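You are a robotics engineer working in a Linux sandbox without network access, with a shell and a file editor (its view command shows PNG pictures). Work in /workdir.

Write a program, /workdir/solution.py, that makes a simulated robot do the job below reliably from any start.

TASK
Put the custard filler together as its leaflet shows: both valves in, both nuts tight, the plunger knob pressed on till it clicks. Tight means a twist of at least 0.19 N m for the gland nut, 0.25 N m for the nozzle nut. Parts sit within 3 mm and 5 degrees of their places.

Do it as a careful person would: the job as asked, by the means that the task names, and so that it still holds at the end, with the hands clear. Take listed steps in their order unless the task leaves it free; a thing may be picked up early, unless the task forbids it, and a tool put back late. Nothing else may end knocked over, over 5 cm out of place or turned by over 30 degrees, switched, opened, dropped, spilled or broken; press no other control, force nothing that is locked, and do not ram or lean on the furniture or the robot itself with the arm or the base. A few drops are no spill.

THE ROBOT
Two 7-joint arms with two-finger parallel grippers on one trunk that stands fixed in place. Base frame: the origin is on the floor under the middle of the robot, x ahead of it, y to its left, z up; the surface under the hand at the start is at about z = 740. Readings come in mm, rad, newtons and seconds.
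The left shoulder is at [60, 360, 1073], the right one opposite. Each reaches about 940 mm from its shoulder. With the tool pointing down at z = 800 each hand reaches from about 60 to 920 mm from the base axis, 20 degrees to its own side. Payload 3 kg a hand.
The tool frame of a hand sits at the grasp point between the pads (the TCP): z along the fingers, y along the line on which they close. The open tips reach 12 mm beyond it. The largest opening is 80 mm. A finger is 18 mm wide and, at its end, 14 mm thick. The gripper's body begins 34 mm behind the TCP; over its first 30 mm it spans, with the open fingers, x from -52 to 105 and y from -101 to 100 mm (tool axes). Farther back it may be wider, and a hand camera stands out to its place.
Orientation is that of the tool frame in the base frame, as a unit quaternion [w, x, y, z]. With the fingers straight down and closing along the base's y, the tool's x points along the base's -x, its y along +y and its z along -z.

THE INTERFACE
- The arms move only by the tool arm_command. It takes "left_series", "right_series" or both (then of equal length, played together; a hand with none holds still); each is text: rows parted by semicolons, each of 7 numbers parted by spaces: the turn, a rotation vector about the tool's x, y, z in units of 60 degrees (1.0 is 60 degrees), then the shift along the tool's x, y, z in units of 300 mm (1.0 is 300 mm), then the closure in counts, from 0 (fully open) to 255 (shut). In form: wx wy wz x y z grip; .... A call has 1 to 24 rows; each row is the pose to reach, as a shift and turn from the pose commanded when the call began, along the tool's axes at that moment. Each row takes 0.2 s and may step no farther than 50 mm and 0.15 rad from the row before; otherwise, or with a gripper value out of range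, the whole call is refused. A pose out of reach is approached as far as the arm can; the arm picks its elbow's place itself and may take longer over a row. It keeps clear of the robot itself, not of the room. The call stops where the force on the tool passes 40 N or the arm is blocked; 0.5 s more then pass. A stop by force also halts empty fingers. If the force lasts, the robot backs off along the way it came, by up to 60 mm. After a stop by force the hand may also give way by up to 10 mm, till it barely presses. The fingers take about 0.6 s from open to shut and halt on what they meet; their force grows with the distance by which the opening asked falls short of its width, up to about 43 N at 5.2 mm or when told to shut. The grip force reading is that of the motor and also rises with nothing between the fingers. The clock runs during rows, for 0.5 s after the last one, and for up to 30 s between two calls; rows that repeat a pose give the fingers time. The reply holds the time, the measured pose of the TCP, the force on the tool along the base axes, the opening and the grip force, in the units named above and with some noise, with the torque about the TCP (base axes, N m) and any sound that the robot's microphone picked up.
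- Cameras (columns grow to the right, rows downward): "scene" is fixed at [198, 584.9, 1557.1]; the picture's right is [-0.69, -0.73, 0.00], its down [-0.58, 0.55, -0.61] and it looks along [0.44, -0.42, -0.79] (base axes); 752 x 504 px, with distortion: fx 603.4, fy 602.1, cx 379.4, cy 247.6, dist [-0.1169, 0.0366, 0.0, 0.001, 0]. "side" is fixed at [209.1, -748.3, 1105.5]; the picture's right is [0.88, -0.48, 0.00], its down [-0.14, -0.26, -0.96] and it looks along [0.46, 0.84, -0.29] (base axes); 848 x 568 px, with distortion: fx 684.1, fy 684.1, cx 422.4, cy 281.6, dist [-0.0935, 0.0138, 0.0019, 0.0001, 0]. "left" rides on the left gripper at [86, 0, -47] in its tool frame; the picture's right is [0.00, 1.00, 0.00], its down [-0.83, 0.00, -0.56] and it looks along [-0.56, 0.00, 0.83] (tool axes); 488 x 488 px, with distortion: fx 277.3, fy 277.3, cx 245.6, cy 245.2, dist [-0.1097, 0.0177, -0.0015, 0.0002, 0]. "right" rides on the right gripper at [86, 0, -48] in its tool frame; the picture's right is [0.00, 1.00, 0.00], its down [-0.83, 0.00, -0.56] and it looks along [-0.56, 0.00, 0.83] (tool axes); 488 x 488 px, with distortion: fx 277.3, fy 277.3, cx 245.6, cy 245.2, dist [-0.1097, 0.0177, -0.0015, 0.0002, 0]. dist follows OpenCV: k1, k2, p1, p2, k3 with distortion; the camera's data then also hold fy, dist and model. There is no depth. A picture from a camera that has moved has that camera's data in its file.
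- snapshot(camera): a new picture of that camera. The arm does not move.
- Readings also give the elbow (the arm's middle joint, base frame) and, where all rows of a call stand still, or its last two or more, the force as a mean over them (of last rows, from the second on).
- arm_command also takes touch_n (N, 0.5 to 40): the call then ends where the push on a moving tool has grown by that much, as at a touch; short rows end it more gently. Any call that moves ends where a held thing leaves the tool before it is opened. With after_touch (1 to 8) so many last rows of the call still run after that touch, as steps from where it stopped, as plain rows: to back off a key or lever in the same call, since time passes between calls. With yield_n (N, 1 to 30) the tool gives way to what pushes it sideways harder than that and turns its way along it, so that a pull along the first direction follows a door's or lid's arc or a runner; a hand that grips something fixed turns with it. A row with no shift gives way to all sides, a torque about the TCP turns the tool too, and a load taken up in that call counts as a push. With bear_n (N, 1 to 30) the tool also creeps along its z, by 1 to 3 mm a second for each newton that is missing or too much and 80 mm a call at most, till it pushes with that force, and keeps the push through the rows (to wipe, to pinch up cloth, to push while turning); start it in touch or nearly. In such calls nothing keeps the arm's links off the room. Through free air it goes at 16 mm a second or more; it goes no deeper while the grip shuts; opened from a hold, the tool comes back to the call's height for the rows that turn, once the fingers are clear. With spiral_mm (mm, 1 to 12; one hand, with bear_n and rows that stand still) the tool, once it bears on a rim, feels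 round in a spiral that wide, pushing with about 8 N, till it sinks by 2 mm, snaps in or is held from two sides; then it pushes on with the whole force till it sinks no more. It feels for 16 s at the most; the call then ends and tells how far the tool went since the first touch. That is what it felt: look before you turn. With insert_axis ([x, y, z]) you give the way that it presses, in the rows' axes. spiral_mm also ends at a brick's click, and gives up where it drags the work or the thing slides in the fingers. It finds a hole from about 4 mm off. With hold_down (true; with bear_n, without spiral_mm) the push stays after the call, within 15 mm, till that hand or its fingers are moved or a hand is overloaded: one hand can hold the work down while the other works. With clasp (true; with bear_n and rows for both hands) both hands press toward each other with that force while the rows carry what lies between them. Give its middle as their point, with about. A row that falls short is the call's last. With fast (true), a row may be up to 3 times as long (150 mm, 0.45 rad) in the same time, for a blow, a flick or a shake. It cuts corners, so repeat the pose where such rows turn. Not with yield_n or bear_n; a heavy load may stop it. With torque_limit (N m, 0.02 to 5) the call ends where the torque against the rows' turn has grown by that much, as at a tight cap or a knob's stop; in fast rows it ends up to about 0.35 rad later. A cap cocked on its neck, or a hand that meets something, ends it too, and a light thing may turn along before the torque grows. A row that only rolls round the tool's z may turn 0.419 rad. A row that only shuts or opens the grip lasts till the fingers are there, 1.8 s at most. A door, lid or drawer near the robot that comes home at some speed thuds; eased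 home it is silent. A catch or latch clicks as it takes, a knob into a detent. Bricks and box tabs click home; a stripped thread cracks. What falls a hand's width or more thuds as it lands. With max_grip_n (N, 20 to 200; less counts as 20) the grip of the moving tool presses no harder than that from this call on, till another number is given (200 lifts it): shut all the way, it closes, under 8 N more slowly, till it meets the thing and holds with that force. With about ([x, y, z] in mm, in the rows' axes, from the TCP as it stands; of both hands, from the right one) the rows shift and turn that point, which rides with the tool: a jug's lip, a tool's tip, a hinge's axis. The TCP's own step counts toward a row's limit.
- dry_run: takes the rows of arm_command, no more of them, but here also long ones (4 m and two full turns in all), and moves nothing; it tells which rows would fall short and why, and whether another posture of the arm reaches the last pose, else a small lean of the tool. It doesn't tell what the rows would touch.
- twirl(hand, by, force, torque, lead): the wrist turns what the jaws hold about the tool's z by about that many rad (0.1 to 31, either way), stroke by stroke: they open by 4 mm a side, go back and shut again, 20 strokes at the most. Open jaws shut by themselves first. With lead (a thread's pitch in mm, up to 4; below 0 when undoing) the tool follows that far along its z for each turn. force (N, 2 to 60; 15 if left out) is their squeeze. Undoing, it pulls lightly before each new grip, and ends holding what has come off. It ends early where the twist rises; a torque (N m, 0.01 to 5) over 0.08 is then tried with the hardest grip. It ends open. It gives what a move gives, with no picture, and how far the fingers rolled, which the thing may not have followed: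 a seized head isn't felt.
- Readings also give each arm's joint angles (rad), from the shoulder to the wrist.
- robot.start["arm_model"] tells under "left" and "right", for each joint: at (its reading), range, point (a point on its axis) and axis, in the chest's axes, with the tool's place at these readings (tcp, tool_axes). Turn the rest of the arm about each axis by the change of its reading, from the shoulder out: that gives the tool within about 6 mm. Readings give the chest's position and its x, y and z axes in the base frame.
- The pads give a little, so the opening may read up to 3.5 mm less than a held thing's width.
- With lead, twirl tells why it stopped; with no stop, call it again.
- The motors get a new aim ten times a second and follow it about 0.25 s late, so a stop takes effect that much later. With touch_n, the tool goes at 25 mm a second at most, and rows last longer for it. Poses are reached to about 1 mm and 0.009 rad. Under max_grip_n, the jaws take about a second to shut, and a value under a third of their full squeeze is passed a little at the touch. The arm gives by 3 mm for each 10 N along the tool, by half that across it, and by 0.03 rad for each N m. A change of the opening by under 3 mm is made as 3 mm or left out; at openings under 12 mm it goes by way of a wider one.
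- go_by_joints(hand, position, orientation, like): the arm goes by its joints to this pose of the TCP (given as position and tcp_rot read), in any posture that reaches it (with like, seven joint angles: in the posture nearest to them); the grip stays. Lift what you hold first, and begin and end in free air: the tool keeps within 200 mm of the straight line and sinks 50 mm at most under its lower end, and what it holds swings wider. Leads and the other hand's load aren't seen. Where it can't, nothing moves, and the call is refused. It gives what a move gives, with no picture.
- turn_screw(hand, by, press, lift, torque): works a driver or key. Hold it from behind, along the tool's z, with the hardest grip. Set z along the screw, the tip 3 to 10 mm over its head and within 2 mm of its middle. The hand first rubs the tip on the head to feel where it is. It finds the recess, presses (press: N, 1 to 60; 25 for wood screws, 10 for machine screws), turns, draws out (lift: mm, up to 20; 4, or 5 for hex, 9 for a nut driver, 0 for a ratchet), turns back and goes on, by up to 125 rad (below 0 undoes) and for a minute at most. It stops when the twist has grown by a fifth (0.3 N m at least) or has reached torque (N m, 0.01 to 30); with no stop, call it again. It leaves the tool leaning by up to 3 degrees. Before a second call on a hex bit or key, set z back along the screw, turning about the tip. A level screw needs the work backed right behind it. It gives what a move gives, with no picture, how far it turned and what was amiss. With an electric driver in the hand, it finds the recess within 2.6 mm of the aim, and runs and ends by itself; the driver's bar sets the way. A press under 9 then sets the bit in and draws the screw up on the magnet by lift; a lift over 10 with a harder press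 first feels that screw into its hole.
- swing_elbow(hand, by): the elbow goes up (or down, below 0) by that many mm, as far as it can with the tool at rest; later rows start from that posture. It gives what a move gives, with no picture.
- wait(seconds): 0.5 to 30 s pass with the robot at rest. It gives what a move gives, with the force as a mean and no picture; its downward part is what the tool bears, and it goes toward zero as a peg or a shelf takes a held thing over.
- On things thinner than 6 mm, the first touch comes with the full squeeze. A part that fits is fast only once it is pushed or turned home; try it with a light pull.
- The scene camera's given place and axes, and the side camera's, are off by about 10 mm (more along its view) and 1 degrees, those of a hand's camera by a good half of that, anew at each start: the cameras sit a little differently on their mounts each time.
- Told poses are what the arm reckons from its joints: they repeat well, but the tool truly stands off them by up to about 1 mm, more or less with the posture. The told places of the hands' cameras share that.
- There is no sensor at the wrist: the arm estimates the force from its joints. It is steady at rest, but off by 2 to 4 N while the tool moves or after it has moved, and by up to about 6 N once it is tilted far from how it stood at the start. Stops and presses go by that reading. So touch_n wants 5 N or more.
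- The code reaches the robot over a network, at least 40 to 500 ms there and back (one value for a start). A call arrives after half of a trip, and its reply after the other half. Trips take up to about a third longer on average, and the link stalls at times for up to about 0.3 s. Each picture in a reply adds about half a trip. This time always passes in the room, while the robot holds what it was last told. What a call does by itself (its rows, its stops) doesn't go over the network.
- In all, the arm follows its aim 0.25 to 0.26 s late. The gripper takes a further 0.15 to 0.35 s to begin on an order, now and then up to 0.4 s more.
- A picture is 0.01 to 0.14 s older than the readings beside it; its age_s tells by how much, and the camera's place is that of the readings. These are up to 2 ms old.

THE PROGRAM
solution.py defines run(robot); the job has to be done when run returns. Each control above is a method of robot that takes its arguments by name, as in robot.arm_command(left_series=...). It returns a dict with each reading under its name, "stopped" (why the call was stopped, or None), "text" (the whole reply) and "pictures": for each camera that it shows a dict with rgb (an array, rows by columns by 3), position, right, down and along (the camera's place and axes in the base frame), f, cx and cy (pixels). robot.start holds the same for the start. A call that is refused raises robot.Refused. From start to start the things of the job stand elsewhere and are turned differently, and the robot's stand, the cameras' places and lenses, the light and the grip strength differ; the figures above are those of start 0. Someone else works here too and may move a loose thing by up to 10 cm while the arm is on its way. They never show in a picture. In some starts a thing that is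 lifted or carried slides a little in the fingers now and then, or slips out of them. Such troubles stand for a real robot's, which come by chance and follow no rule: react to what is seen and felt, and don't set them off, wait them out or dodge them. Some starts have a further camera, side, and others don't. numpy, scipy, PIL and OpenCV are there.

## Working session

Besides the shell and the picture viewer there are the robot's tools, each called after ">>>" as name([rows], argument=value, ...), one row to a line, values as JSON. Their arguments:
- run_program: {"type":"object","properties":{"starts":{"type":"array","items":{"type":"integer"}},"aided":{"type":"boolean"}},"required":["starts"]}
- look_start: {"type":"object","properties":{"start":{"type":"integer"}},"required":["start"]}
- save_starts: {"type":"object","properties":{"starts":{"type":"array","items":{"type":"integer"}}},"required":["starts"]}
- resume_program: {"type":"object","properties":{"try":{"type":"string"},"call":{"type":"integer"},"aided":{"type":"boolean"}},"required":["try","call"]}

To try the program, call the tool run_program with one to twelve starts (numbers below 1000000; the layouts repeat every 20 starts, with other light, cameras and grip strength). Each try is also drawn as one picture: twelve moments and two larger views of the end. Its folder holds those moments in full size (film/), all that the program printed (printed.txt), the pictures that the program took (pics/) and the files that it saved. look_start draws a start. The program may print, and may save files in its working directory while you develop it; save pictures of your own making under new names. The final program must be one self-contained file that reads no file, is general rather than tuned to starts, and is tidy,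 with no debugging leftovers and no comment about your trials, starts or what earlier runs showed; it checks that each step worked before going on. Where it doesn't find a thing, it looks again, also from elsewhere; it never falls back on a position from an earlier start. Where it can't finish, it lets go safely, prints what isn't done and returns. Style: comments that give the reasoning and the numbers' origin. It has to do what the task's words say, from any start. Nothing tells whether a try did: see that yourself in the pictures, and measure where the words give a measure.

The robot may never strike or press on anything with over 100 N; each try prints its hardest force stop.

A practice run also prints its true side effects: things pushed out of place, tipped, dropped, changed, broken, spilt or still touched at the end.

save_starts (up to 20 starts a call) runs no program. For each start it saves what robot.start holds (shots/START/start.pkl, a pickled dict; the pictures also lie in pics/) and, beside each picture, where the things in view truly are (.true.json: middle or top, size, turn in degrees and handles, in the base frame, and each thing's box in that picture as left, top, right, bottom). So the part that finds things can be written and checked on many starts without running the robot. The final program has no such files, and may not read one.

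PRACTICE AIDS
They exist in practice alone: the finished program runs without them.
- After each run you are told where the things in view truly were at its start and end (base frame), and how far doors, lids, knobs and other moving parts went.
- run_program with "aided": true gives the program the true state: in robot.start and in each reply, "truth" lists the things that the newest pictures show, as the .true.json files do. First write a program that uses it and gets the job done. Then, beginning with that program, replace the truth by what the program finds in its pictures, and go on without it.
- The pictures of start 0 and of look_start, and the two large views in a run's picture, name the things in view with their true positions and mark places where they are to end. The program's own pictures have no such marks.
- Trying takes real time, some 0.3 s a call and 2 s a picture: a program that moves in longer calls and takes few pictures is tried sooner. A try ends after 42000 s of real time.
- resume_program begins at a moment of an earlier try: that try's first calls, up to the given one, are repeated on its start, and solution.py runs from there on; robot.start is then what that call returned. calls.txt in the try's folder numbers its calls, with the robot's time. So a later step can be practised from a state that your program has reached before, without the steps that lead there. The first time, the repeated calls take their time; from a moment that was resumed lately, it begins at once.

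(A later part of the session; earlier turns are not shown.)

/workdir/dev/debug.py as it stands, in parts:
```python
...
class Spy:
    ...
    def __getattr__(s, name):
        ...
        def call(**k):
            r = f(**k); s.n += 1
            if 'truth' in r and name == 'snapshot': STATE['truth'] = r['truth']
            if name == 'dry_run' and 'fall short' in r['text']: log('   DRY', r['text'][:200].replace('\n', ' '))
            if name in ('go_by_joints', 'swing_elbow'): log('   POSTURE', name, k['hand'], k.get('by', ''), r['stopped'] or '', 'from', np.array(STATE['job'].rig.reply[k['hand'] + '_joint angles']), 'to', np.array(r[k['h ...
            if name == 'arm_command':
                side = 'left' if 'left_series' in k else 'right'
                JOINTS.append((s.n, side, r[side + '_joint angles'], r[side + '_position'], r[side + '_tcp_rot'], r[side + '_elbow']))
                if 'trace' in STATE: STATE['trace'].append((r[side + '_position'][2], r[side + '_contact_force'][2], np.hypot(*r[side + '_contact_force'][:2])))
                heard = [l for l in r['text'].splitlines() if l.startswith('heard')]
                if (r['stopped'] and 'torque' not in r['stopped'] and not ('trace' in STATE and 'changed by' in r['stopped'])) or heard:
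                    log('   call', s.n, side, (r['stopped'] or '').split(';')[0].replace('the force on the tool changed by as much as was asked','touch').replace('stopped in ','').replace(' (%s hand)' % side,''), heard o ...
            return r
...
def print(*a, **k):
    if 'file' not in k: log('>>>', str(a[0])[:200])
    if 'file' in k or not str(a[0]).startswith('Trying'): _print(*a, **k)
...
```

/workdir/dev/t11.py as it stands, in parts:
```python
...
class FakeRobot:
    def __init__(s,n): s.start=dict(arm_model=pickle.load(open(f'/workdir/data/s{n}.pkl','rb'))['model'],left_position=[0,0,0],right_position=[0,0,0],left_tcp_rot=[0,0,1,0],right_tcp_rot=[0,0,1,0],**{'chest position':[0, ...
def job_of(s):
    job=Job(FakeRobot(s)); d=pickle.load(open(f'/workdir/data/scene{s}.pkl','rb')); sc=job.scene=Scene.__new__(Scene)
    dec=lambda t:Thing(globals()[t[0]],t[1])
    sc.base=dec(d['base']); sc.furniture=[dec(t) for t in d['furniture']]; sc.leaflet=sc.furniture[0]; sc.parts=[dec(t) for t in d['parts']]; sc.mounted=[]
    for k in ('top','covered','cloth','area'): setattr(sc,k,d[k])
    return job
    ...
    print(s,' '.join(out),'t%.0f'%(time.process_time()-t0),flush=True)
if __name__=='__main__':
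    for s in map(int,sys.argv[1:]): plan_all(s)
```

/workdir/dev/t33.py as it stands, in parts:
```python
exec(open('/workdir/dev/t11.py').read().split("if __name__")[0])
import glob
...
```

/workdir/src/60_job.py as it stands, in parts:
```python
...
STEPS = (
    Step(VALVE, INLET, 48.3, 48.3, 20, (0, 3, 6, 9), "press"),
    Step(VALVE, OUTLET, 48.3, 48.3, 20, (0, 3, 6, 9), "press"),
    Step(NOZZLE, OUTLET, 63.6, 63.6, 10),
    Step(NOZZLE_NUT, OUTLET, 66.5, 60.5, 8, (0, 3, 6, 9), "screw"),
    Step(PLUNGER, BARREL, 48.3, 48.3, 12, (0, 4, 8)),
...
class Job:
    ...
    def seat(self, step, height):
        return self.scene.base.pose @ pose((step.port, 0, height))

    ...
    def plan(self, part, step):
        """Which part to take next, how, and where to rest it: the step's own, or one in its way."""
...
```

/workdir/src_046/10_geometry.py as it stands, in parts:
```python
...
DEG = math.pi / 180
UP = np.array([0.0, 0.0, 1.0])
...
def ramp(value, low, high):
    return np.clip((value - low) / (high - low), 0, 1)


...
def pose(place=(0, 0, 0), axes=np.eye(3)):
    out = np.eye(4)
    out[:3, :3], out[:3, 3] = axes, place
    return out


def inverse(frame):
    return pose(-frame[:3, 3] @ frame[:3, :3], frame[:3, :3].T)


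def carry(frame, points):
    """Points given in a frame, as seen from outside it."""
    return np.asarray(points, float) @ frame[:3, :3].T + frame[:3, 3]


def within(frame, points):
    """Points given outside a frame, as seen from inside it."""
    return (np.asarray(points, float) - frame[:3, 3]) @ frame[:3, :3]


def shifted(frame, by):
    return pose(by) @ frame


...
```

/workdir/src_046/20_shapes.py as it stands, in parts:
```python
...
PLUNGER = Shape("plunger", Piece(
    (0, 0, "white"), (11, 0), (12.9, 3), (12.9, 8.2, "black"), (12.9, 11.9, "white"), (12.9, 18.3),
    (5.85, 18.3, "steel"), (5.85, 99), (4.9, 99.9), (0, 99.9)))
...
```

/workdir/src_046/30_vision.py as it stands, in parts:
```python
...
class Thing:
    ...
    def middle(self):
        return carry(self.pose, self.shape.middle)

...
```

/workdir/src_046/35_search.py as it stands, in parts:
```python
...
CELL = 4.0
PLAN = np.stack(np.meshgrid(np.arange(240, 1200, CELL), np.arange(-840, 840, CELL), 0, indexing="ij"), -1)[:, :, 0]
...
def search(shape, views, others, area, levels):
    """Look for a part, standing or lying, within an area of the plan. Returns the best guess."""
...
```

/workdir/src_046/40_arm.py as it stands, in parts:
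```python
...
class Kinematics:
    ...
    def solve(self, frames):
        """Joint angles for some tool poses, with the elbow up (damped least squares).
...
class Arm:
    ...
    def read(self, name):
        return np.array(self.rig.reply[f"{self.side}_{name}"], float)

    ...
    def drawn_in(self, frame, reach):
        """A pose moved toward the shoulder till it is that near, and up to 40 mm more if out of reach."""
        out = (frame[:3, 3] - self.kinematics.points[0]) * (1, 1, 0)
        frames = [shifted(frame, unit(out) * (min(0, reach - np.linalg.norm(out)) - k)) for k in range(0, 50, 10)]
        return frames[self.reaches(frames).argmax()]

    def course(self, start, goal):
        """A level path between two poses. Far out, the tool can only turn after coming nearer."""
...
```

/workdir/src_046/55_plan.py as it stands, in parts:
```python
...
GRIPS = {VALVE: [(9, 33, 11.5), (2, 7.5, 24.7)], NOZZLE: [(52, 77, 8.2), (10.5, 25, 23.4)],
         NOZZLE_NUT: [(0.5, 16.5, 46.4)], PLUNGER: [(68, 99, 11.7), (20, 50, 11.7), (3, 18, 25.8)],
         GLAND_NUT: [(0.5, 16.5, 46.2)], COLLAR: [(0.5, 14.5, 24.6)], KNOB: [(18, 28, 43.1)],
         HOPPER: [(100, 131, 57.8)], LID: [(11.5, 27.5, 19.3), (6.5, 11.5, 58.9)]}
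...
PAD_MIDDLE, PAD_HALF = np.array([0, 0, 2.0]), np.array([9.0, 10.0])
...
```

View /tmp/s.png

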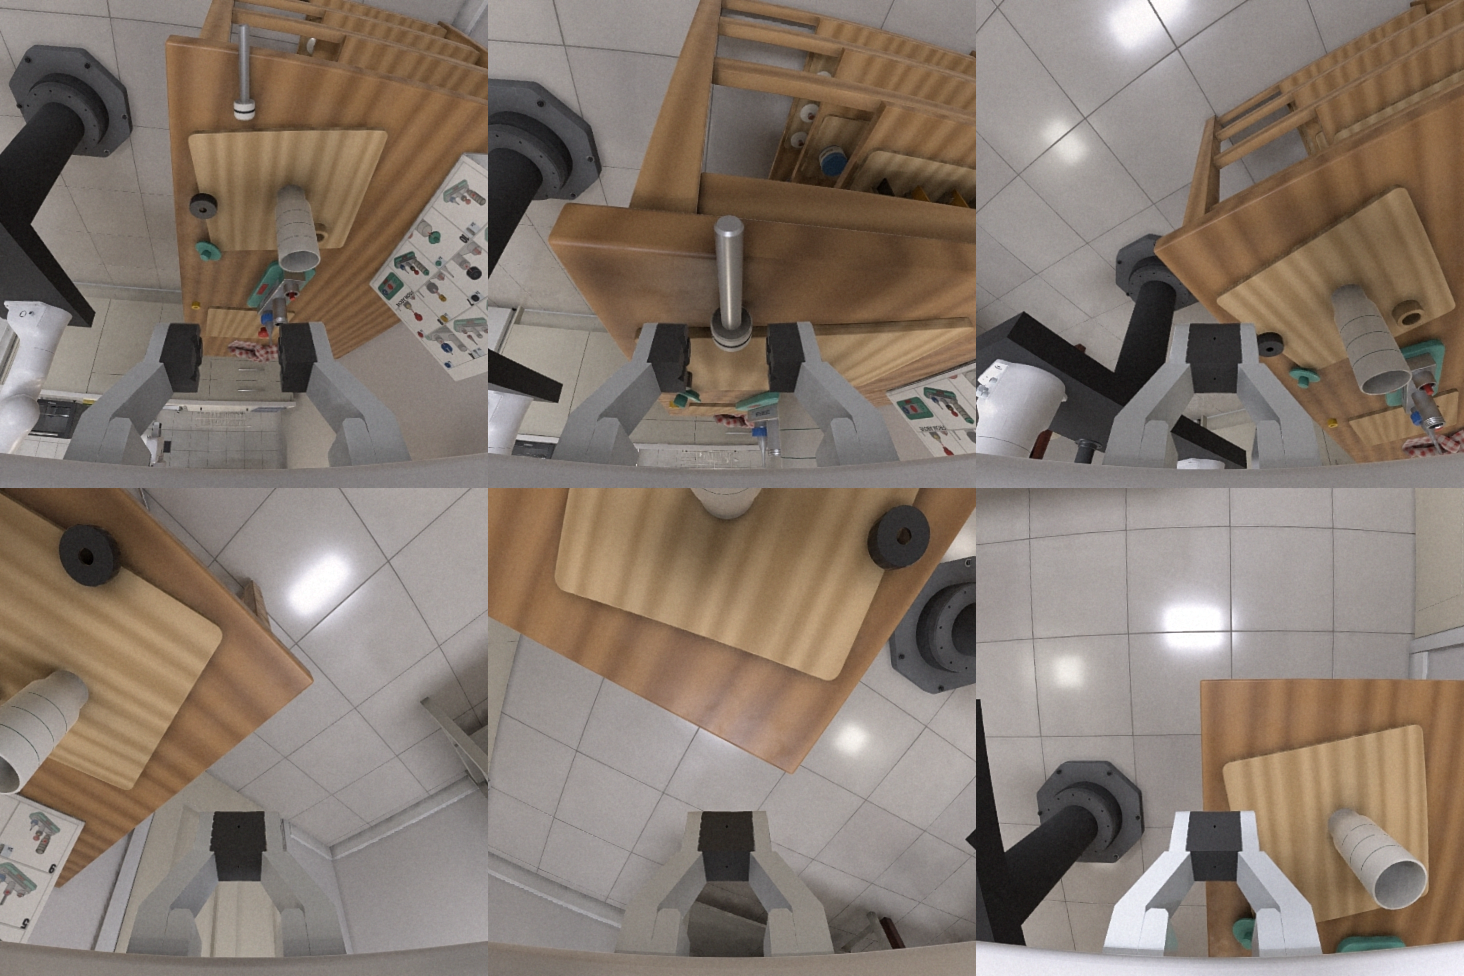

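```bash
cd /workdir && cat > dev/t41.py <<'EOF'
# what became of each pick in the logs
import glob,re,collections,sys
rows=[]
for f in sorted(glob.glob('/workdir/runs/*/log.txt')):
    run=f.split('/')[-2]
    if int(run[:3])<24: continue
    L=open(f).read().split('\n')
    for k,l in enumerate(L):
        m=re.search(r'PICK (.*?) call (\d+) (\w+) lean (\S+) cost (\S+) at (\[.*?\]) tilt (\d+) tool (\[.*?\]) grip (\[.*?\])',l)
        if not m: continue
        out='?'
        for n in L[k+1:k+30]:
            if 'PICK' in n: break
            if 'slipped out' in n: out='SLIP'; break
            if 'Trying again' in n and 'held as planned' not in n: out='other:'+n.split('again:')[1][:30]; break
            t=re.search(r'load #\d+ moved (\[.*?\]) turn (\S+) match (\S+) (.*)',n)
            if t: out='turn %s moved %s %s'%(t[2],t[1],t[4]); break
        rows.append((m[1],int(float(m[4])),int(m[7]),m[9],run,out))
c=collections.defaultdict(lambda:[0,0,0])
for name,lean,tilt,grip,run,out in rows:
    if out.startswith('other') or out=='?': continue
    key=(name,'lean>=50' if abs(lean)>=50 else 'small lean')
    c[key][0]+=1; c[key][1]+=out=='SLIP'; c[key][2]+=out.startswith('turn') and abs(float(out.split()[1]))>4
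for k in sorted(c): print(k,c[k])
for r in rows:
    if r[0]=='plunger' and r[2]>20: print(r)
EOF
python dev/t41.py
```

```text
('collar', 'lean>=50') [5, 0, 0]
('collar', 'small lean') [39, 0, 3]
('gland nut', 'small lean') [43, 0, 1]
('hopper', 'small lean') [52, 3, 0]
('knob', 'small lean') [45, 2, 2]
('lid', 'lean>=50') [1, 0, 0]
('lid', 'small lean') [45, 2, 1]
('nozzle', 'lean>=50') [5, 1, 1]
('nozzle', 'small lean') [51, 4, 0]
('nozzle nut', 'lean>=50') [1, 0, 0]
('nozzle nut', 'small lean') [52, 6, 1]
('plunger', 'lean>=50') [14, 1, 1]
('plunger', 'small lean') [40, 3, 0]
('valve', 'lean>=50') [30, 2, 0]
('valve', 'small lean') [102, 2, 0]
('plunger', -66, 95, '[ 7.8  0.  44. ]', '024_start216', 'other: the hand touched something on')
('plunger', -66, 96, '[ 7.8  0.  44. ]', '024_start216', 'other: the hand touched something on')
('plunger', -66, 96, '[ 7.8  0.  44. ]', '024_start216', 'other: the hand touched something on')
('plunger', -66, 96, '[ 7.8  0.  44. ]', '024_start216', 'other: the hand touched something on')
('plunger', -66, 96, '[ 7.8  0.  44. ]', '024_start216', 'other: the hand touched something on')
('plunger', -66, 96, '[ 7.8  0.  44. ]', '024_start216', 'other: the hand touched something on')
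('plunger', -66, 96, '[ 7.8  0.  44. ]', '024_start216', 'other: the hand touched something on')
('plunger', -66, 95, '[ 7.8  0.  44. ]', '024_start216', 'other: the hand touched something on')
('plunger', -74, 95, '[ 7.9  0.  48. ]', '024_start216', 'other: the hand touched something on')
('plunger', -66, 95, '[ 7.8  0.  44. ]', '024_start216', 'other: the hand touched something on')
('plunger', -66, 95, '[ 7.8  0.  44. ]', '024_start216', 'other: the hand touched something on')
('plunger', -66, 95, '[ 7.8  0.  44. ]', '024_start216', 'other: the hand touched something on')
('plunger', -66, 95, '[ 7.8  0.  44. ]', '024_start216', 'other: the hand touched something on')
('plunger', -66, 95, '[ 7.8  0.  44. ]', '024_start216', 'other: the hand touched something on')
('plunger', -66, 95, '[ 7.8  0.  44. ]', '024_start216', 'other: the hand touched something on')
('plunger', -66, 95, '[ 7.8  0.  44. ]', '024_start216', 'other: the hand touched something on')
('plunger', -105, 95, '[10.9  0.   8.5]', '025_start201', 'SLIP')
('plunger', -105, 95, '[10.9  0.   8.5]', '025_start201', 'turn -0.1 moved [0.4 0.1 0.3] err [ 0.3 -0.2  0.8] tilt 94.4/94')
('plunger', -74, 97, '[10.9  0.  83.4]', '025_start201', 'turn 2.2 moved [ 0.7  0.1 -1.6] err [ 0.  -0.2  0.7] tilt 2.0/2')
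('plunger', 90, 96, '[-8.  0.  9.]', '025_start214', 'turn 0.0 moved [ 0.  -0.2 -0. ] err [0.8 0.9 0.3] tilt 94.7/94')
('plunger', -74, 99, '[ 7.9  0.  43.7]', '025_start214', 'other: the plunger is not where it w')
('plunger', -74, 98, '[10.9  0.  74.6]', '025_start214', 'other: the plunger is not where it w')
('plunger', -74, 96, '[10.9  0.  87.8]', '025_start214', 'other: the plunger is not where it w')
('plunger', -74, 97, '[10.9  0.  83.4]', '025_start214', 'other: the plunger is not where it w')
('plunger', -74, 96, '[10.9  0.  83.4]', '025_start214', 'other: the plunger is not where it w')
('plunger', -74, 97, '[10.9  0.  83.4]', '025_start214', 'other: the plunger is not where it w')
('plunger', -74, 97, '[10.9  0.  87.8]', '025_start214', 'other: the plunger is not where it w')
('plunger', -74, 97, '[10.9  0.  83.4]', '025_start214', 'other: the plunger is not where it w')
('plunger', -74, 96, '[10.9  0.  87.8]', '025_start214', 'other: the plunger is not where it w')
('plunger', -74, 97, '[10.9  0.  83.4]', '025_start214', 'other: the plunger is not where it w')
('plunger', -74, 98, '[10.9  0.  79. ]', '025_start214', 'other: the plunger is not where it w')
('plunger', -74, 97, '[10.9  0.  79. ]', '025_start214', 'other: the plunger is not where it w')
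('plunger', -74, 96, '[10.9  0.  87.8]', '025_start214', 'other: the plunger is not where it w')
('plunger', -105, 82, '[7.9 0.  8.5]', '026_start309', 'other: the plunger has shifted.')
('plunger', -105, 82, '[7.9 0.  8.5]', '026_start309', 'turn 0.1 moved [ 0.1 -0.1 -0.1] err [-1.2 -1.4  0.7] tilt 94.6/93')
('plunger', -74, 95, '[ 7.9  0.  83.4]', '026_start309', 'turn 0.0 moved [ 0.2 -0.1  0.1] err [-1.4 -0.5 -0.9] tilt 0.2/0')
('plunger', 50, 95, '[-10.5   0.   93. ]', '027_start312', 'turn 0.2 moved [ 0.2  0.6 -0.1] err [-1.1  2.3  2.1] tilt 0.6/2')
('plunger', -74, 95, '[ 7.9  0.  48. ]', '027_start316', 'turn -0.1 moved [-0.3 -0.5 -0.4] err [-2.7  0.6 -1.8] tilt 3.3/6')
('plunger', -105, 95, '[ 7.9  0.  14.9]', '035_start501', 'turn 0.2 moved [ 0.6 -0.3  0.1] err [ 0.3  0.8 -0.4] tilt 94.6/94')
('plunger', -74, 89, '[ 7.9  0.  87.8]', '035_start501', 'other: the fingers did not get hold ')
('plunger', -66, 95, '[ 7.8  0.  39.7]', '035_start501', 'turn 0.0 moved [-0.2 -0.  -0.4] err [-0.   0.1 -0.2] tilt 0.2/0')
('plunger', -105, 82, '[7.9 0.  8.5]', '035_start509', 'turn 3.6 moved [ 0.5 -0.2 -1.5] err [0.8 0.5 1.2] tilt 91.2/92')
('plunger', -74, 95, '[10.9  0.  83.4]', '035_start509', 'turn -0.1 moved [-0.4  0.  -0.5] err [0.2 1.3 0.2] tilt 0.1/1')
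('plunger', -74, 95, '[10.9  0.  87.8]', '036_start512', 'turn 3.4 moved [0.7 0.1 2.8] err [-0.3  2.   0.7] tilt 3.4/3')
('plunger', -74, 95, '[10.9  0.  87.8]', '045_start772', 'turn 10.6 moved [-0.1  0.   7.1] err [ -3.6  27.6 -17.2] tilt 10.6/49')
```

```bash
cd /workdir && cat > dev/t42.py <<'EOF'
import glob,re,collections,sys,numpy as np
arr=lambda s:np.array(s.strip('[]').split(),float)
for f in sorted(glob.glob('/workdir/runs/*/log.txt')):
    run=f.split('/')[-2]
    if int(run[:3])<17: continue
    L=open(f).read().split('\n'); last=None
    for k,l in enumerate(L):
        m=re.search(r'PICK (.*?) call (\d+) (\w+) lean (\S+) cost (\S+) at (\[.*?\]) tilt (\d+)',l)
        if m: last=m
        if 'slipped out' in l and last:
            found=None
            for n in L[k+1:k+40]:
                t=re.search(r'found (\[.*?\]) tilt (\d+)',n)
                if t: found=t; break
                if 'nowhere' in n: break
            print(run,last[1],'at',last[6],'->',(found[1],found[2],'rolled %.0f'%np.linalg.norm((arr(found[1])-arr(last[6]))[:2])) if found else 'LOST')
EOF
python dev/t42.py; echo; python - <<'EOF'
import glob,re,collections,numpy as np
c=collections.defaultdict(list)
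for f in sorted(glob.glob('/workdir/runs/0[34]*/log.txt')):
    if int(f.split('/')[-2][:3])<35: continue
    for l in open(f):
        m=re.search(r'seated (.*?) \[(.*?)\] tilt (\S+) match (\S+) .*err \[(.*?)\]',l)
        if m and np.linalg.norm(np.array(m[5].split(),float))<4: c[m[1]].append(float(m[4]))
for k,v in c.items(): print(k,len(v),np.round(np.sort(v)[:6],2),np.median(v))
EOF
```

```text
025_start17 valve at [549.9 -28.6 757.1] -> ('[568.1 -16.2 750.3]', '105', 'rolled 22')
025_start201 nozzle nut at [ 655.9 -411.1  760.3] -> ('[ 659.2 -408.3  758.7]', '0', 'rolled 4')
025_start201 plunger at [869.9 231.3 751. ] -> ('[870.2 220.3 751.3]', '95', 'rolled 11')
025_start214 valve at [912.9 538.5 749.8] -> ('[680.5 285.8 754.4]', '126', 'rolled 343')
025_start214 valve at [604.6  32.2 750.3] -> ('[654.9 -22.6 772.6]', '1', 'rolled 74')
025_start214 nozzle nut at [ 744.9 -314.8  759. ] -> ('[579.3 -61.6 748.9]', '2', 'rolled 303')
025_start214 plunger at [587.1 206.1 790.3] -> ('[637.7 128.9 750.5]', '96', 'rolled 92')
026_start303 lid at [675.2 112.9 765.3] -> ('[696.3  42.7 760.9]', '16', 'rolled 73')
026_start305 plunger at [712.6 -97.1 789.7] -> ('[713.5 -95.9 791.1]', '0', 'rolled 1')
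026_start307 nozzle nut at [ 662.3 -496.8  757.9] -> ('[ 664.6 -496.5  758.2]', '0', 'rolled 2')
026_start308 hopper at [704.3 339.3 816.9] -> ('[704.9 342.1 817.3]', '0', 'rolled 3')
027_start316 nozzle at [ 794.9 -298.8  789.8] -> ('[ 844.8 -261.7  762.6]', '102', 'rolled 62')
031_start400 nozzle at [ 564.9 -236.1  790. ] -> ('[ 564.9 -237.1  791. ]', '0', 'rolled 1')
031_start400 hopper at [593.3 359.4 816.4] -> ('[592.9 361.9 817.3]', '0', 'rolled 3')
031_start414 valve at [675.8 372.7 760.9] -> ('[689.6 354.8 761.3]', '104', 'rolled 23')
031_start418 nozzle at [ 793.7 -327.8  788.9] -> ('[ 793.  -328.5  788.5]', '0', 'rolled 1')
031_start418 lid at [561.6 231.4 759. ] -> ('[550.3 249.2 753.1]', '0', 'rolled 21')
035_start501 hopper at [738.6 343.2 815.4] -> ('[739.2 343.6 815.4]', '0', 'rolled 1')
036_start512 nozzle nut at [ 724.1 -418.   758.3] -> ('[ 603.8 -370.5  754.9]', '17', 'rolled 129')
036_start512 knob at [ 821.5 -339.8  765.3] -> ('[ 820.4 -340.   765.7]', '0', 'rolled 1')
036_start512 knob at [ 820.4 -340.   765.7] -> ('[ 793.9 -218.3  767.3]', '62', 'rolled 125')
036_start518 nozzle at [ 794.1 -328.   788.8] -> ('[ 754.2 -223.9  765.4]', '92', 'rolled 111')
036_start518 nozzle at [ 754.2 -223.9  765.4] -> ('[ 762.  -220.2  765.1]', '90', 'rolled 9')
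044_start760 plunger at [451.7 413.3 799.5] -> ('[453.3 415.1 799.7]', '0', 'rolled 2')
044_start777 nozzle nut at [ 645.2 -414.6  758.5] -> ('[ 656.1 -385.3  758.8]', '0', 'rolled 31')
045_start708 nozzle nut at [ 673.8 -411.7  758.4] -> ('[ 680.6 -418.3  758.4]', '0', 'rolled 9')
045_start799 valve at [ 573.1 -302.9  766.7] -> ('[ 585.1 -163.4  750.4]', '104', 'rolled 140')
045_start799 nozzle nut at [ 526.1 -415.4  758.7] -> ('[ 560.9 -209.6  758.7]', '0', 'rolled 209')

valve 42 [0.4  0.42 0.42 0.43 0.44 0.45] 0.495
nozzle 24 [0.44 0.45 0.45 0.46 0.47 0.47] 0.515
nozzle nut 24 [0.67 0.67 0.67 0.7  0.7  0.7 ] 0.735
plunger 12 [0.49 0.54 0.56 0.57 0.59 0.59] 0.595
gland nut 24 [0.55 0.56 0.58 0.58 0.58 0.59] 0.655
collar 24 [0.62 0.65 0.65 0.65 0.65 0.66] 0.705
knob 24 [0.7  0.72 0.73 0.73 0.74 0.75] 0.76
hopper 12 [0.65 0.66 0.67 0.68 0.69 0.7 ] 0.71
lid 24 [0.68 0.74 0.75 0.76 0.77 0.77] 0.79
```

```bash
cd /workdir && cat src/35_search.py
```

```text
# ---------------------------------------------------------------- finding things

SURE = 0.58  # a likeness that a wrong guess does not reach
CELL = 4.0
PLAN = np.stack(np.meshgrid(np.arange(240, 1200, CELL), np.arange(-840, 840, CELL), 0, indexing="ij"), -1)[:, :, 0]


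def disc(radius):
    return cv2.getStructuringElement(cv2.MORPH_ELLIPSE, (2 * round(radius / CELL) + 1,) * 2)


def plan_map(views, paint, height):
    """The views laid over each other on a level plane: how much of a paint shows at each place."""
    total, count = 0, np.float32(0.3)
    for view in views:
        key = height, view.camera.mount.tobytes()
        if key not in view.planes:
            view.planes[key] = view.project(PLAN + UP * (TABLE + height)).astype(np.float16)
        seen = sample(view.clear, view.planes[key])
        total, count = total + seen * view.paint(paint, view.planes[key]), count + seen
    return total / count


def sweep(patches, span):
    """Match a pattern of (map, x range, y range, weight) patches at all places and headings.

    Returns the best match and its heading for each cell of the plan.
    """
    half = np.abs([patch[1:3] for patch in patches]).max() * 1.42 // CELL + 1
    cells = np.stack(np.mgrid[-half:half + 1, -half:half + 1], -1) * CELL
    headings = np.arange(0, span, 3 * DEG)
    layers = {id(patch[0]): patch[0] for patch in patches}
    matches = []
    for heading in headings:
        x, y = np.moveaxis(cells @ turn(UP * heading)[:2, :2], -1, 0)
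        kernels = dict.fromkeys(layers, 0)
        for layer, (x0, x1), (y0, y1), weight in patches:
            inside = (x > x0) & (x < x1) & (y > y0) & (y < y1)
            kernels[id(layer)] += weight * inside / inside.sum()
        matches.append(sum(cv2.filter2D(layers[k], -1, kernels[k], borderType=cv2.BORDER_CONSTANT) for k in layers))
    return np.max(matches, axis=0), headings[np.argmax(matches, axis=0)]


def peaks(match, apart, count):
    """The cells of the highest peaks of a map, so many mm apart at least."""
    match = match.copy()
    for _ in range(count):
        cell = np.unravel_index(match.argmax(), match.shape)
        yield cell
        match[np.linalg.norm(PLAN - PLAN[cell], axis=2) < apart] = -np.inf


def roundness(layer, size):
    """How far a map falls off to all sides of each cell, so that spots count and ridges do not."""
    smooth = cv2.GaussianBlur(layer, (0, 0), size)
    xx, xy, yy = (cv2.Sobel(smooth, -1, k, 2 - k, scale=size ** 2 / 4) for k in (2, 1, 0))
    return -(xx + yy) / 2 - np.hypot((xx - yy) / 2, xy)


def standing(shape, cell, headings):
    return Thing(shape, pose(PLAN[cell] + UP * TABLE, turn(UP * headings[cell])))


def likeness(thing, views, others=(), shifts=np.zeros((1, 3))):
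    """How well the pictures show the thing, from 0 to 1, for each of some shifts of it.

    Half of it is edges where the shape has them, half the right paints, ending at its outline.
    """
    shape, total, count = thing.shape, np.zeros(len(shifts)), 0.3
    pick = slice(None, None, len(shape.skin) // 250 + 1)
    skin, paints = shape.skin[pick], shape.paints[pick]
    for view in views:
        def moved(points, pixels):
            return pixels[:, None] + shifts @ view.slopes(points)

        points, pixels, normals, weights = view.edges(thing, others)
        if len(points) < 15:
            continue
        eye, local = within(thing.pose, view.eye), within(thing.pose, points)
        # An edge is part of the outline if the line of sight just outside it never meets the thing.
        slopes = view.slopes(points)
        outside = local + 0.5 * unit((slopes * normals[:, None]).sum(2)) @ thing.pose[:3, :3]
        outline = weights * ~(shape.blocks(outside, eye) | shape.blocks(outside, 2 * outside - eye))
        length = max(outline.sum(), 0.3 * weights.sum())
        at = moved(points, pixels)
        grain = sample(view.soft_grain if len(shifts) > 1 else view.grain, at)
        x, y = normals.T
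        support = (x * x - y * y)[:, None] * grain[..., 0] + (2 * x * y)[:, None] * grain[..., 1]
        edges = 0.3 + (weights + outline) @ (support - 0.3) / (1.5 * length + 0.5 * weights.sum())
        spots = skin[:, :3] + 0.3 * skin[:, 3:]
        facing = (unit(eye - spots) * skin[:, 3:]).sum(1)
        facing[shape.blocks(spots, eye)] = 0
        spots = carry(thing.pose, spots)
        share = view.shows(spots[facing > 0.3], others).mean() if (facing > 0.3).any() else 0
        facing[~view.shows(spots, others)] = 0
        if (facing > 0.3).sum() < 3:
            continue
        painted = 0
        for paint in np.unique(paints[facing > 0.3]):
            those = (paints == paint) & (facing > 0.3)
            painted += facing[those] @ view.paint(paint, moved(spots[those], view.project(spots[those])))
        beyond = view.paint(shape.paints[0], at + 3 * normals[:, None])
        painted = painted / facing[facing > 0.3].sum() - 0.5 * outline @ beyond / length
        total += share * (edges + painted) / 2
        count += share
    return total / count


def best_views(views, place, count, others=()):
    """The views that show a place largest and most freely."""
    around = place + corners(box(*[(-15, 15)] * 3))
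    merits = [view.shows(around, others).mean() ** 2 / np.linalg.norm(view.eye - place) for view in views]
    return [views[k] for k in np.argsort(merits)[::-1][:count] if merits[k] > 0]


def rests(shape, place, tilt):
    """Poses of a part at rest on the table at one tilt, with its thickest part over a place."""
    count = max(1, round(math.sin(tilt * DEG) * max(12, 0.7 * shape.size)))
    for heading in np.arange(count) * 2 * math.pi / count:
        axes = turn(UP * heading) @ turn([0, tilt * DEG, 0])
        foot = place - axes @ shape.thickest
        yield pose([foot[0], foot[1], TABLE - (shape.hull @ axes[2]).min()], axes)


def overlaps(thing, others):
    """Whether a guess stands inside something that is already known."""
    for other in others:
        if other.shape is LEAFLET:
            x, y, z = within(other.pose, carry(thing.pose, thing.shape.hull)).T
            inside = ((np.abs(x) < 212) & (z < -1)).mean() > 0.03
        else:
            gap = np.linalg.norm(other.shape.skin[:, :3] - within(other.pose, thing.middle), axis=1).min()
            inside = other.shape.paints[0] != "wood" and (gap < 4 or np.linalg.norm(other.middle - thing.middle) < 15)
        if inside:
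            return True
    return False


def misfit(thing, others):
    """By how much a guess sinks into the table, a board or the base, or floats above all of them."""
    points = carry(thing.pose, thing.shape.cloud)
    floors = np.full((2, len(points)), TABLE)  # with the outlines 4 mm narrower, and 4 mm wider
    for other in others:
        for piece in other.shape.pieces if other.shape in (BASE, BOARD) else ():
            radius, height = piece.profile.max(0)
            outside = (np.abs(within(other.pose, points) - piece.at) - piece.core)[:, :2].max(1) - radius
            floors = np.maximum(floors, (outside < [[-4], [4]]) * (TABLE + height))
    return max((floors[0] - points[:, 2]).max(), (points[:, 2] - floors[1]).min())


def search(shape, views, others, area, levels):
    """Look for a part, standing or lying, within an area of the plan. Returns the best guess."""
    radius = shape.profile[:, 0].max()
    layers = [plan_map(views, shape.paints[0], level + 7) for level in (*levels, levels[-1] + 10)]
    if shape is HOPPER:  # from above, it shows mostly its dark inside
        layers.append((plan_map(views, "bore", levels[0] + 75) + plan_map(views, "bore", levels[0] + 135)) / 2)
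    blobs = np.max([roundness(layer, 0.75 * radius / CELL) for layer in layers], axis=0) * area
    for other in others:
        if other.shape is LEAFLET:
            x, y, z = np.moveaxis(within(other.pose, PLAN + UP * TABLE), -1, 0)
            blobs[(np.abs(x) < 235) & (z < 8)] = 0
        elif other.shape.paints[0] != "wood" and (other.shape is not BASE or max(levels) < 20):
            low = carry(other.pose, other.shape.hull)
            outline = (low[low[:, 2] < TABLE + 40, :2] - PLAN[0, 0, :2])[:, ::-1] / CELL
            if len(outline):
                cv2.fillConvexPoly(blobs, cv2.convexHull(outline.round().astype(np.int32)), 0)
    seeds = [PLAN[cell] for cell in peaks(blobs, 25, 20) if blobs[cell] > max(0.01, 0.15 * blobs.max())]
    steps = np.linspace(-1, 1, 11) * max(10, 0.7 * radius)
    shifts = np.array(list(itertools.product(steps, steps, levels)))
    best = Thing(shape, np.eye(4))
    for batch, tilt in itertools.product((seeds[:6], seeds[6:]), (0, *RESTING_TILTS[shape])):
        # The weaker seeds are tried only if the stronger ones have led to nothing convincing.
        if best.match > SURE and tilt == 0:
            break
        guesses = []
        for seed in batch:
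            near = best_views(views, seed + UP * (TABLE + 20), 3, others)
            for frame in rests(shape, seed, tilt):
                match = likeness(Thing(shape, frame), near, others, shifts)
                guesses.append((match.max(), shifted(frame, shifts[match.argmax()])))
        for _, frame in sorted(guesses, key=lambda guess: -guess[0])[:3]:
            thing = Thing(shape, frame)
            near = best_views(views, thing.middle, 6, others)
            refine(thing, near, others, (8, 8, 4, 0.2, 0.2, 0.2), (5, 4, 3, 3, 2, 2))
            thing.match = likeness(thing, near, others)[0] - 0.12 * ramp(misfit(thing, others), 4, 10)
            if thing.match > best.match and not overlaps(thing, others):
                best = thing
    return best


# Degrees from upright at which a part may rest: on its side, on its head, or against an edge.
RESTING_TILTS = {VALVE: (104,), NOZZLE: (102, 85), NOZZLE_NUT: (22, 90, 180), PLUNGER: (95, 80), COLLAR: (30, 90),
                 GLAND_NUT: (22, 90, 180), KNOB: (22, 63, 100, 140, 180), HOPPER: (90, 180), LID: (22, 139, 180)}
# The tilt of a part that lies on its side on level ground, from the slope of its outline.
LYING = {VALVE: 104, NOZZLE: 102, NOZZLE_NUT: 90, PLUNGER: 95, GLAND_NUT: 90, COLLAR: 90, KNOB: 62, HOPPER: 90,
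         LID: 139}


def find_base(views, others=(), cameras=()):
    """The green plate beside the steel block gives the base's place, the red label its heading."""
    green, red = (plan_map(views, paint, 21) for paint in ("green", "red"))
    match, headings = sweep([(green, (-115, 115), (34, 56), 1), (green, (-115, 115), (-56, -34), 1),
                             (green, (-135, 135), (64, 80), -1), (green, (-135, 135), (-80, -64), -1),
                             (green, (128, 144), (-56, 56), -0.5), (green, (-144, -128), (-56, 56), -0.5),
                             (red, (-28, 28), (-51, -37), 1)], 2 * math.pi)
    base = standing(BASE, next(peaks(match, 1, 1)), headings)
    refine(base, views, others, (20, 20, 0.1, 0.002, 0.002, 1), (14, 12, 10, 8, 6, 5, 4, 3, 2, 2), cameras=cameras)
    base.match = likeness(base, best_views(views, base.middle, 6), others)[0]
    return base


def find_leaflet(views, others):
    """The leaflet shows as a white strip, 420 mm long, that rises out of the wood."""
    white, wood = plan_map(views, "white", 3), plan_map(views, "wood", 3)
    match, headings = sweep([(white, (-205, 205), (2, 26), 1), (wood, (-205, 205), (-26, -4), 1),
                             (white, (-250, -218), (0, 20), -0.4), (white, (218, 250), (0, 20), -0.4)], 2 * math.pi)
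    guesses = []
    for cell in peaks(match, 60, 6):
        leaflet = standing(LEAFLET, cell, headings)
        leaflet.pose = leaflet.pose @ pose(axes=turn([LEAFLET_LEAN, 0, 0]))
        refine(leaflet, views, others, STANDING, (8, 5, 3, 2), pivot=np.zeros(3))
        leaflet.match = likeness(leaflet, views, others)[0]
        guesses.append(leaflet)
    return max(guesses, key=lambda thing: thing.match)


def find_boards(views, others):
    """The two boards are lighter than the table. Each has a ring, 70 to 75 mm off both middle lines."""
    wood = plan_map(views, "wood", 10)
    light = (2 * plan_map(views, "light wood", 10) - wood) / (wood + 0.05)
    patches = []
    for side, (near, far, weight) in itertools.product((-1, 1), ((124, 139, 1), (141, 154, -1))):
        band = sorted((side * near, side * far))
        patches += [(light, (-125, 125), band, weight), (light, band, (-125, 125), weight)]
    match, headings = sweep(patches, math.pi / 2)
    found = []
    for cell in peaks(match * (cv2.blur(wood, (65, 65)) > 0.6), 270, 2):
        board = standing(BOARD, cell, headings)
        near = best_views(views, board.middle, 6)
        refine(board, near, others, STANDING, (5, 3, 2))
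        rings = [Thing(shape, board.pose @ pose(axes=turn(UP * quarter * math.pi / 2)) @ pose((x, 70, 10)))
                 for shape, x in ((TALL_RING, 75), (LOW_RING, 70)) for quarter in range(4)]
        found += [board, max(rings, key=lambda ring: likeness(ring, near, others)[0])]
    return found


def find_table(views):
    """Two maps: where the table's top is, and where something larger than any part covers it."""
    wood = np.maximum(plan_map(views, "wood", 5), plan_map(views, "wood", 25))
    bare = cv2.morphologyEx(np.uint8(wood > 0.6), cv2.MORPH_OPEN, disc(12))
    outlines = cv2.findContours(bare, cv2.RETR_EXTERNAL, cv2.CHAIN_APPROX_SIMPLE)[0]
    top = cv2.fillConvexPoly(np.zeros_like(bare), cv2.convexHull(max(outlines, key=cv2.contourArea)), 1)
    return top, cv2.dilate(cv2.morphologyEx(np.uint8(wood < 0.4), cv2.MORPH_OPEN, disc(36)), disc(12))
```

```bash
cd /workdir && export OPENBLAS_NUM_THREADS=1 && cat dev/off.py | head -30; sed -n 30,40p dev/t11.py; ls data | grep scene | tr '\n' ' '; cat > dev/t43.py <<'EOF'
# pad contact of the planned grasps, and how near to the table's edge the loads are carried
exec(open('/workdir/dev/t11.py').read().split("if __name__")[0])
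def hold_of(shape,g):
    zone=next(z for z in GRIPS[shape] if z[2]==g.width and z[0]-8<carry(g.pose,PAD_MIDDLE)[2]<z[1]+8)
    contact=within(g.pose,UP*np.arange(zone[0],zone[1],0.5)[:,None])-PAD_MIDDLE
    return 0.5*ramp((PAD_HALF-np.abs(contact[:,::2])).min(1),0,4).sum()
def go(s):
    job=job_of(s); sc=job.scene; out=[]; t0=time.process_time()
    inside=(cv2.distanceTransform(sc.top,cv2.DIST_L2,5)-cv2.distanceTransform(1-sc.top,cv2.DIST_L2,5))*CELL
    edge=lambda p:inside[tuple(((p[...,:2]-PLAN[0,0,:2])/CELL).round().astype(int).clip(0,np.array(inside.shape)-1).T)]
    for step in STEPS:
        side=job.seat(step,0)[1,3]-sc.base.pose[1,3]
        part=max((p for p in sc.parts if p.shape is step.shape and p not in sc.mounted),key=lambda p:side*p.middle[1])
        for _ in range(4):
            try: taken,plan,rest=job.plan(part,step)
            except Trouble: out.append(step.shape.name+':FAIL'); break
            arm=plan.arm; arm.load=taken; arm.held=inverse(plan.grasp.pose); arm.load_width=plan.grasp.width-1
            aim=job.aim(arm,job.seat(step,step.rest),step.drops) if rest is None else job.aim(arm,rest); arm.load=None
            goal=shifted(aim[0]@plan.grasp.pose,UP*70); start=shifted(plan.frame,UP*(goal[2,3]-plan.frame[2,3]))
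            job.rig.reply.update({arm.side+'_position':start[:3,3],arm.side+'_joint angles':arm.kinematics.solve(start[None])[0][0]})
            path=arm.course(arm.drawn_in(start,np.inf),arm.drawn_in(goal,np.inf)); e=edge((path@arm.held@np.r_[taken.shape.middle,1])); e0=edge(taken.middle)
            h=hold_of(taken.shape,plan.grasp)
            if h<6 or e.min()<min(e0,80)-15 or e0<45 or rest is not None or taken.shape is PLUNGER and taken.tilt>1:
                out.append('%s^%.0f%s(lean %.0f z%.0f hold %.1f edge %.0f/%.0f cost %.1f)'%(taken.shape.name,taken.tilt/DEG,'' if rest is None else '>rest',plan.grasp.lean/DEG,plan.grasp.pose[2,3],h,e0,e.min(),plan.cost))
            if rest is None: break
            taken.pose=rest
        part.pose=job.seat(step,step.home); sc.mounted.append(part)
    print(s,' '.join(out),'t%.0f'%(time.process_time()-t0),flush=True)
for s in sys.argv[1:]: go(int(s))
EOF
(timeout 570 python dev/t43.py $(seq 100 109) > /tmp/a.txt 2>&1 & timeout 570 python dev/t43.py $(seq 110 119) > /tmp/b.txt 2>&1; wait); cat /tmp/a.txt /tmp/b.txt
```

```text
import glob,pickle,time,sys
for f in sorted(glob.glob('/workdir/src/[0-6]*.py')): exec(compile(open(f).read(),f,'exec'))
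np.set_printoptions(suppress=True,precision=2,linewidth=200)
cv2.setNumThreads(1)
NAMES={'poppet valve':VALVE,'pump plunger':PLUNGER,'dose collar':COLLAR,'filling nozzle':NOZZLE,'custard hopper':HOPPER,'hopper lid':LID,'gland nut':GLAND_NUT,'plunger knob':KNOB,'nozzle nut':NOZZLE_NUT,'filler pump base':BASE}
def load(s):
    d=pickle.load(open(f'/workdir/data/s{s}.pkl','rb')); cams={'left':Camera(),'right':Camera()}; views=[]
    for l in d['log']:
        p=dict(l['pic']); p['rgb']=cv2.imdecode(p['rgb'],1); v=View(cams[l['side']],p,l['pose'],l['width']); v.tag=l['tag']; v.side=l['side']; views.append(v)
    T=[]
    for t in d['truth']:
        if 'size' in t and not any(u['name']==t['name'] and np.linalg.norm(np.subtract(u['centre'],t['centre']))<5 for u in T): T.append(t)
    return cams,views,T
def crop(v,things,others=(),size=380,pad=8,flip=True,dots=True):
    E=[v.edges(t,[o for o in others if o is not t]) for t in things]
    uv=np.vstack([e[1] for e in E]) if E else np.zeros((0,2))
    if not len(uv): return np.zeros((size,size,3),np.uint8)
    o=(uv.min(0)+uv.max(0))/2; half=max(np.ptp(uv,axis=0).max()/2+pad,20); k=size/2/half
    A=np.array([[-k,0,size/2+k*o[0]],[0,-k,size/2+k*o[1]]]); im=cv2.warpAffine(v.rgb[:,:,::-1].copy(),A,(size,size),flags=cv2.INTER_CUBIC)
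    if dots:
      for p,w in zip(np.c_[uv,np.ones(len(uv))]@A.T,np.concatenate([e[3] for e in E])): cv2.circle(im,(int(p[0]*16),int(p[1]*16)),12,(255,255,0) if w>.6 else (255,0,255),-1,cv2.LINE_AA,4)
    return im
def sheet(ims,k=4,name='a'):
    ims=list(ims)
    while len(ims)%k: ims.append(ims[0]*0)
    cv2.imwrite(f'/workdir/pics/{name}.png',np.vstack([np.hstack(ims[i:i+k]) for i in range(0,len(ims),k)]))
if __name__=='__main__':
    for s in map(int,sys.argv[1:]): plan_all(s)
scene100.pkl scene101.pkl scene102.pkl scene103.pkl scene104.pkl scene105.pkl scene106.pkl scene107.pkl scene108.pkl scene109.pkl scene110.pkl scene111.pkl scene112.pkl scene113.pkl scene114.pkl scene115.pkl scene116.pkl scene117.pkl scene118.pkl scene119.pkl 100 valve^0(lean 0 z38 hold 5.2 edge 232/244 cost 4.0) valve^104(lean 58 z30 hold 3.6 edge 20/24 cost 14.4) plunger^0(lean 0 z94 hold 14.9 edge 34/62 cost 1.6) collar^2(lean 0 z18 hold 5.8 edge 116/132 cost 4.0) t16
101 valve^0(lean 0 z38 hold 5.2 edge 76/116 cost 4.4) plunger^95>rest(lean -105 z15 hold 3.4 edge 178/84 cost 9.1) plunger^95(lean -74 z88 hold 3.7 edge 84/92 cost 7.9) gland nut^0(lean 0 z18 hold 8.6 edge 9/36 cost 3.5) t18
102 valve^1(lean 0 z38 hold 5.2 edge 160/172 cost 4.0) valve^105>rest(lean -105 z4 hold 5.3 edge 252/252 cost 5.6) valve^104(lean 58 z30 hold 3.6 edge 332/88 cost 14.1) t20
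103 valve^1(lean 10 z38 hold 5.8 edge 56/88 cost 4.6) valve^1(lean 0 z38 hold 5.2 edge 180/132 cost 4.0) collar^1(lean 0 z18 hold 5.8 edge 50/76 cost 4.0) t14
104 valve^1(lean 0 z38 hold 5.2 edge 104/136 cost 3.9) valve^1(lean 0 z38 hold 5.2 edge 148/160 cost 3.9) collar^1(lean 0 z18 hold 5.8 edge 232/216 cost 4.0) t18
105 valve^1(lean 0 z38 hold 5.2 edge 152/156 cost 4.1) valve^1(lean 0 z38 hold 5.2 edge 148/172 cost 3.9) gland nut^1(lean 0 z18 hold 8.6 edge 16/44 cost 3.3) collar^1(lean 0 z18 hold 5.8 edge 148/156 cost 4.1) t20
106 valve^0(lean 0 z38 hold 5.2 edge 148/156 cost 4.0) valve^1(lean 0 z38 hold 5.2 edge 228/256 cost 4.0) collar^2(lean 0 z18 hold 5.8 edge 296/284 cost 4.2) t17
107 valve^1(lean 0 z38 hold 5.2 edge 184/160 cost 3.9) valve^1(lean 0 z38 hold 5.2 edge 96/128 cost 3.9) plunger^0(lean 0 z94 hold 14.9 edge 40/64 cost 1.2) collar^32(lean 20 z20 hold 5.3 edge 136/140 cost 4.8) t14
108 valve^1(lean 0 z38 hold 5.2 edge 168/192 cost 3.9) valve^0(lean 0 z38 hold 5.2 edge 48/80 cost 3.9) collar^1(lean 0 z18 hold 5.8 edge 132/144 cost 4.0) t17
109 valve^0(lean 0 z38 hold 5.2 edge 276/200 cost 4.2) nozzle nut^0(lean -40 z24 hold 4.2 edge 176/148 cost 9.9) plunger^81>rest(lean -105 z8 hold 12.1 edge 272/100 cost 4.4) plunger^95(lean -74 z83 hold 3.7 edge 100/108 cost 8.3) t24
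110 valve^0(lean 0 z38 hold 5.2 edge 208/192 cost 4.0) collar^2(lean 20 z20 hold 5.3 edge 348/272 cost 4.9) t12
111 valve^105>rest(lean 90 z2 hold 5.5 edge 100/104 cost 5.7) valve^104(lean 50 z30 hold 3.6 edge 120/128 cost 13.5) valve^1(lean 0 z38 hold 5.2 edge 188/196 cost 3.9) gland nut^15(lean 0 z18 hold 8.6 edge 40/60 cost 2.7) collar^1(lean 0 z18 hold 5.8 edge 44/64 cost 4.2) t29
112 valve^1(lean 0 z38 hold 5.2 edge 160/168 cost 4.2) plunger^96(lean -74 z83 hold 3.7 edge 20/20 cost 9.5) collar^1(lean 10 z18 hold 6.4 edge 40/72 cost 4.8) t12
113 valve^1(lean 0 z38 hold 5.2 edge 44/76 cost 4.2) valve^1(lean 0 z38 hold 5.2 edge 220/232 cost 4.0) t14
114 valve^1(lean 0 z38 hold 5.2 edge 180/188 cost 4.4) hopper^0>rest(lean 0 z126 hold 14.9 edge 148/80 cost 1.1) valve^106>rest(lean -135 z2 hold 5.3 edge 60/79 cost 8.5) valve^104(lean 58 z30 hold 3.6 edge 126/126 cost 13.6) collar^1(lean 20 z20 hold 5.3 edge 112/128 cost 4.9) lid^27(lean 20 z29 hold 10.1 edge 16/48 cost 3.1) t22
115 valve^0(lean 0 z38 hold 5.2 edge 312/144 cost 3.9) valve^1(lean 0 z38 hold 5.2 edge 252/256 cost 4.1) gland nut^18(lean -20 z18 hold 10.1 edge 36/49 cost 3.3) t16
116 valve^0(lean 0 z38 hold 5.2 edge 184/192 cost 4.6) valve^0(lean 0 z38 hold 5.2 edge 136/80 cost 3.9) plunger^95>rest(lean 90 z9 hold 13.1 edge 28/36 cost 4.1) plunger^95(lean 74 z88 hold 3.7 edge 104/96 cost 7.9) collar^1(lean 0 z18 hold 5.8 edge 48/64 cost 4.0) t28
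117 valve^1(lean 0 z38 hold 5.2 edge 112/140 cost 3.9) valve^1(lean 0 z38 hold 5.2 edge 188/196 cost 3.9) gland nut^0(lean 0 z18 hold 8.6 edge 9/38 cost 3.2) collar^2(lean 0 z18 hold 5.8 edge 316/220 cost 3.9) lid^1(lean 0 z26 hold 10.9 edge 20/57 cost 2.2) t18
118 valve^0(lean 0 z38 hold 5.2 edge 188/192 cost 4.0) gland nut^18(lean 0 z18 hold 8.6 edge 28/56 cost 2.9) collar^1(lean 0 z18 hold 5.8 edge 52/76 cost 3.9) lid^17(lean 20 z29 hold 10.1 edge 24/36 cost 3.0) t16
119 valve^1(lean 0 z38 hold 5.2 edge 268/240 cost 4.0) valve^0(lean 0 z38 hold 5.2 edge 236/236 cost 3.9) collar^2(lean 0 z18 hold 5.8 edge 100/112 cost 4.3) t22
```

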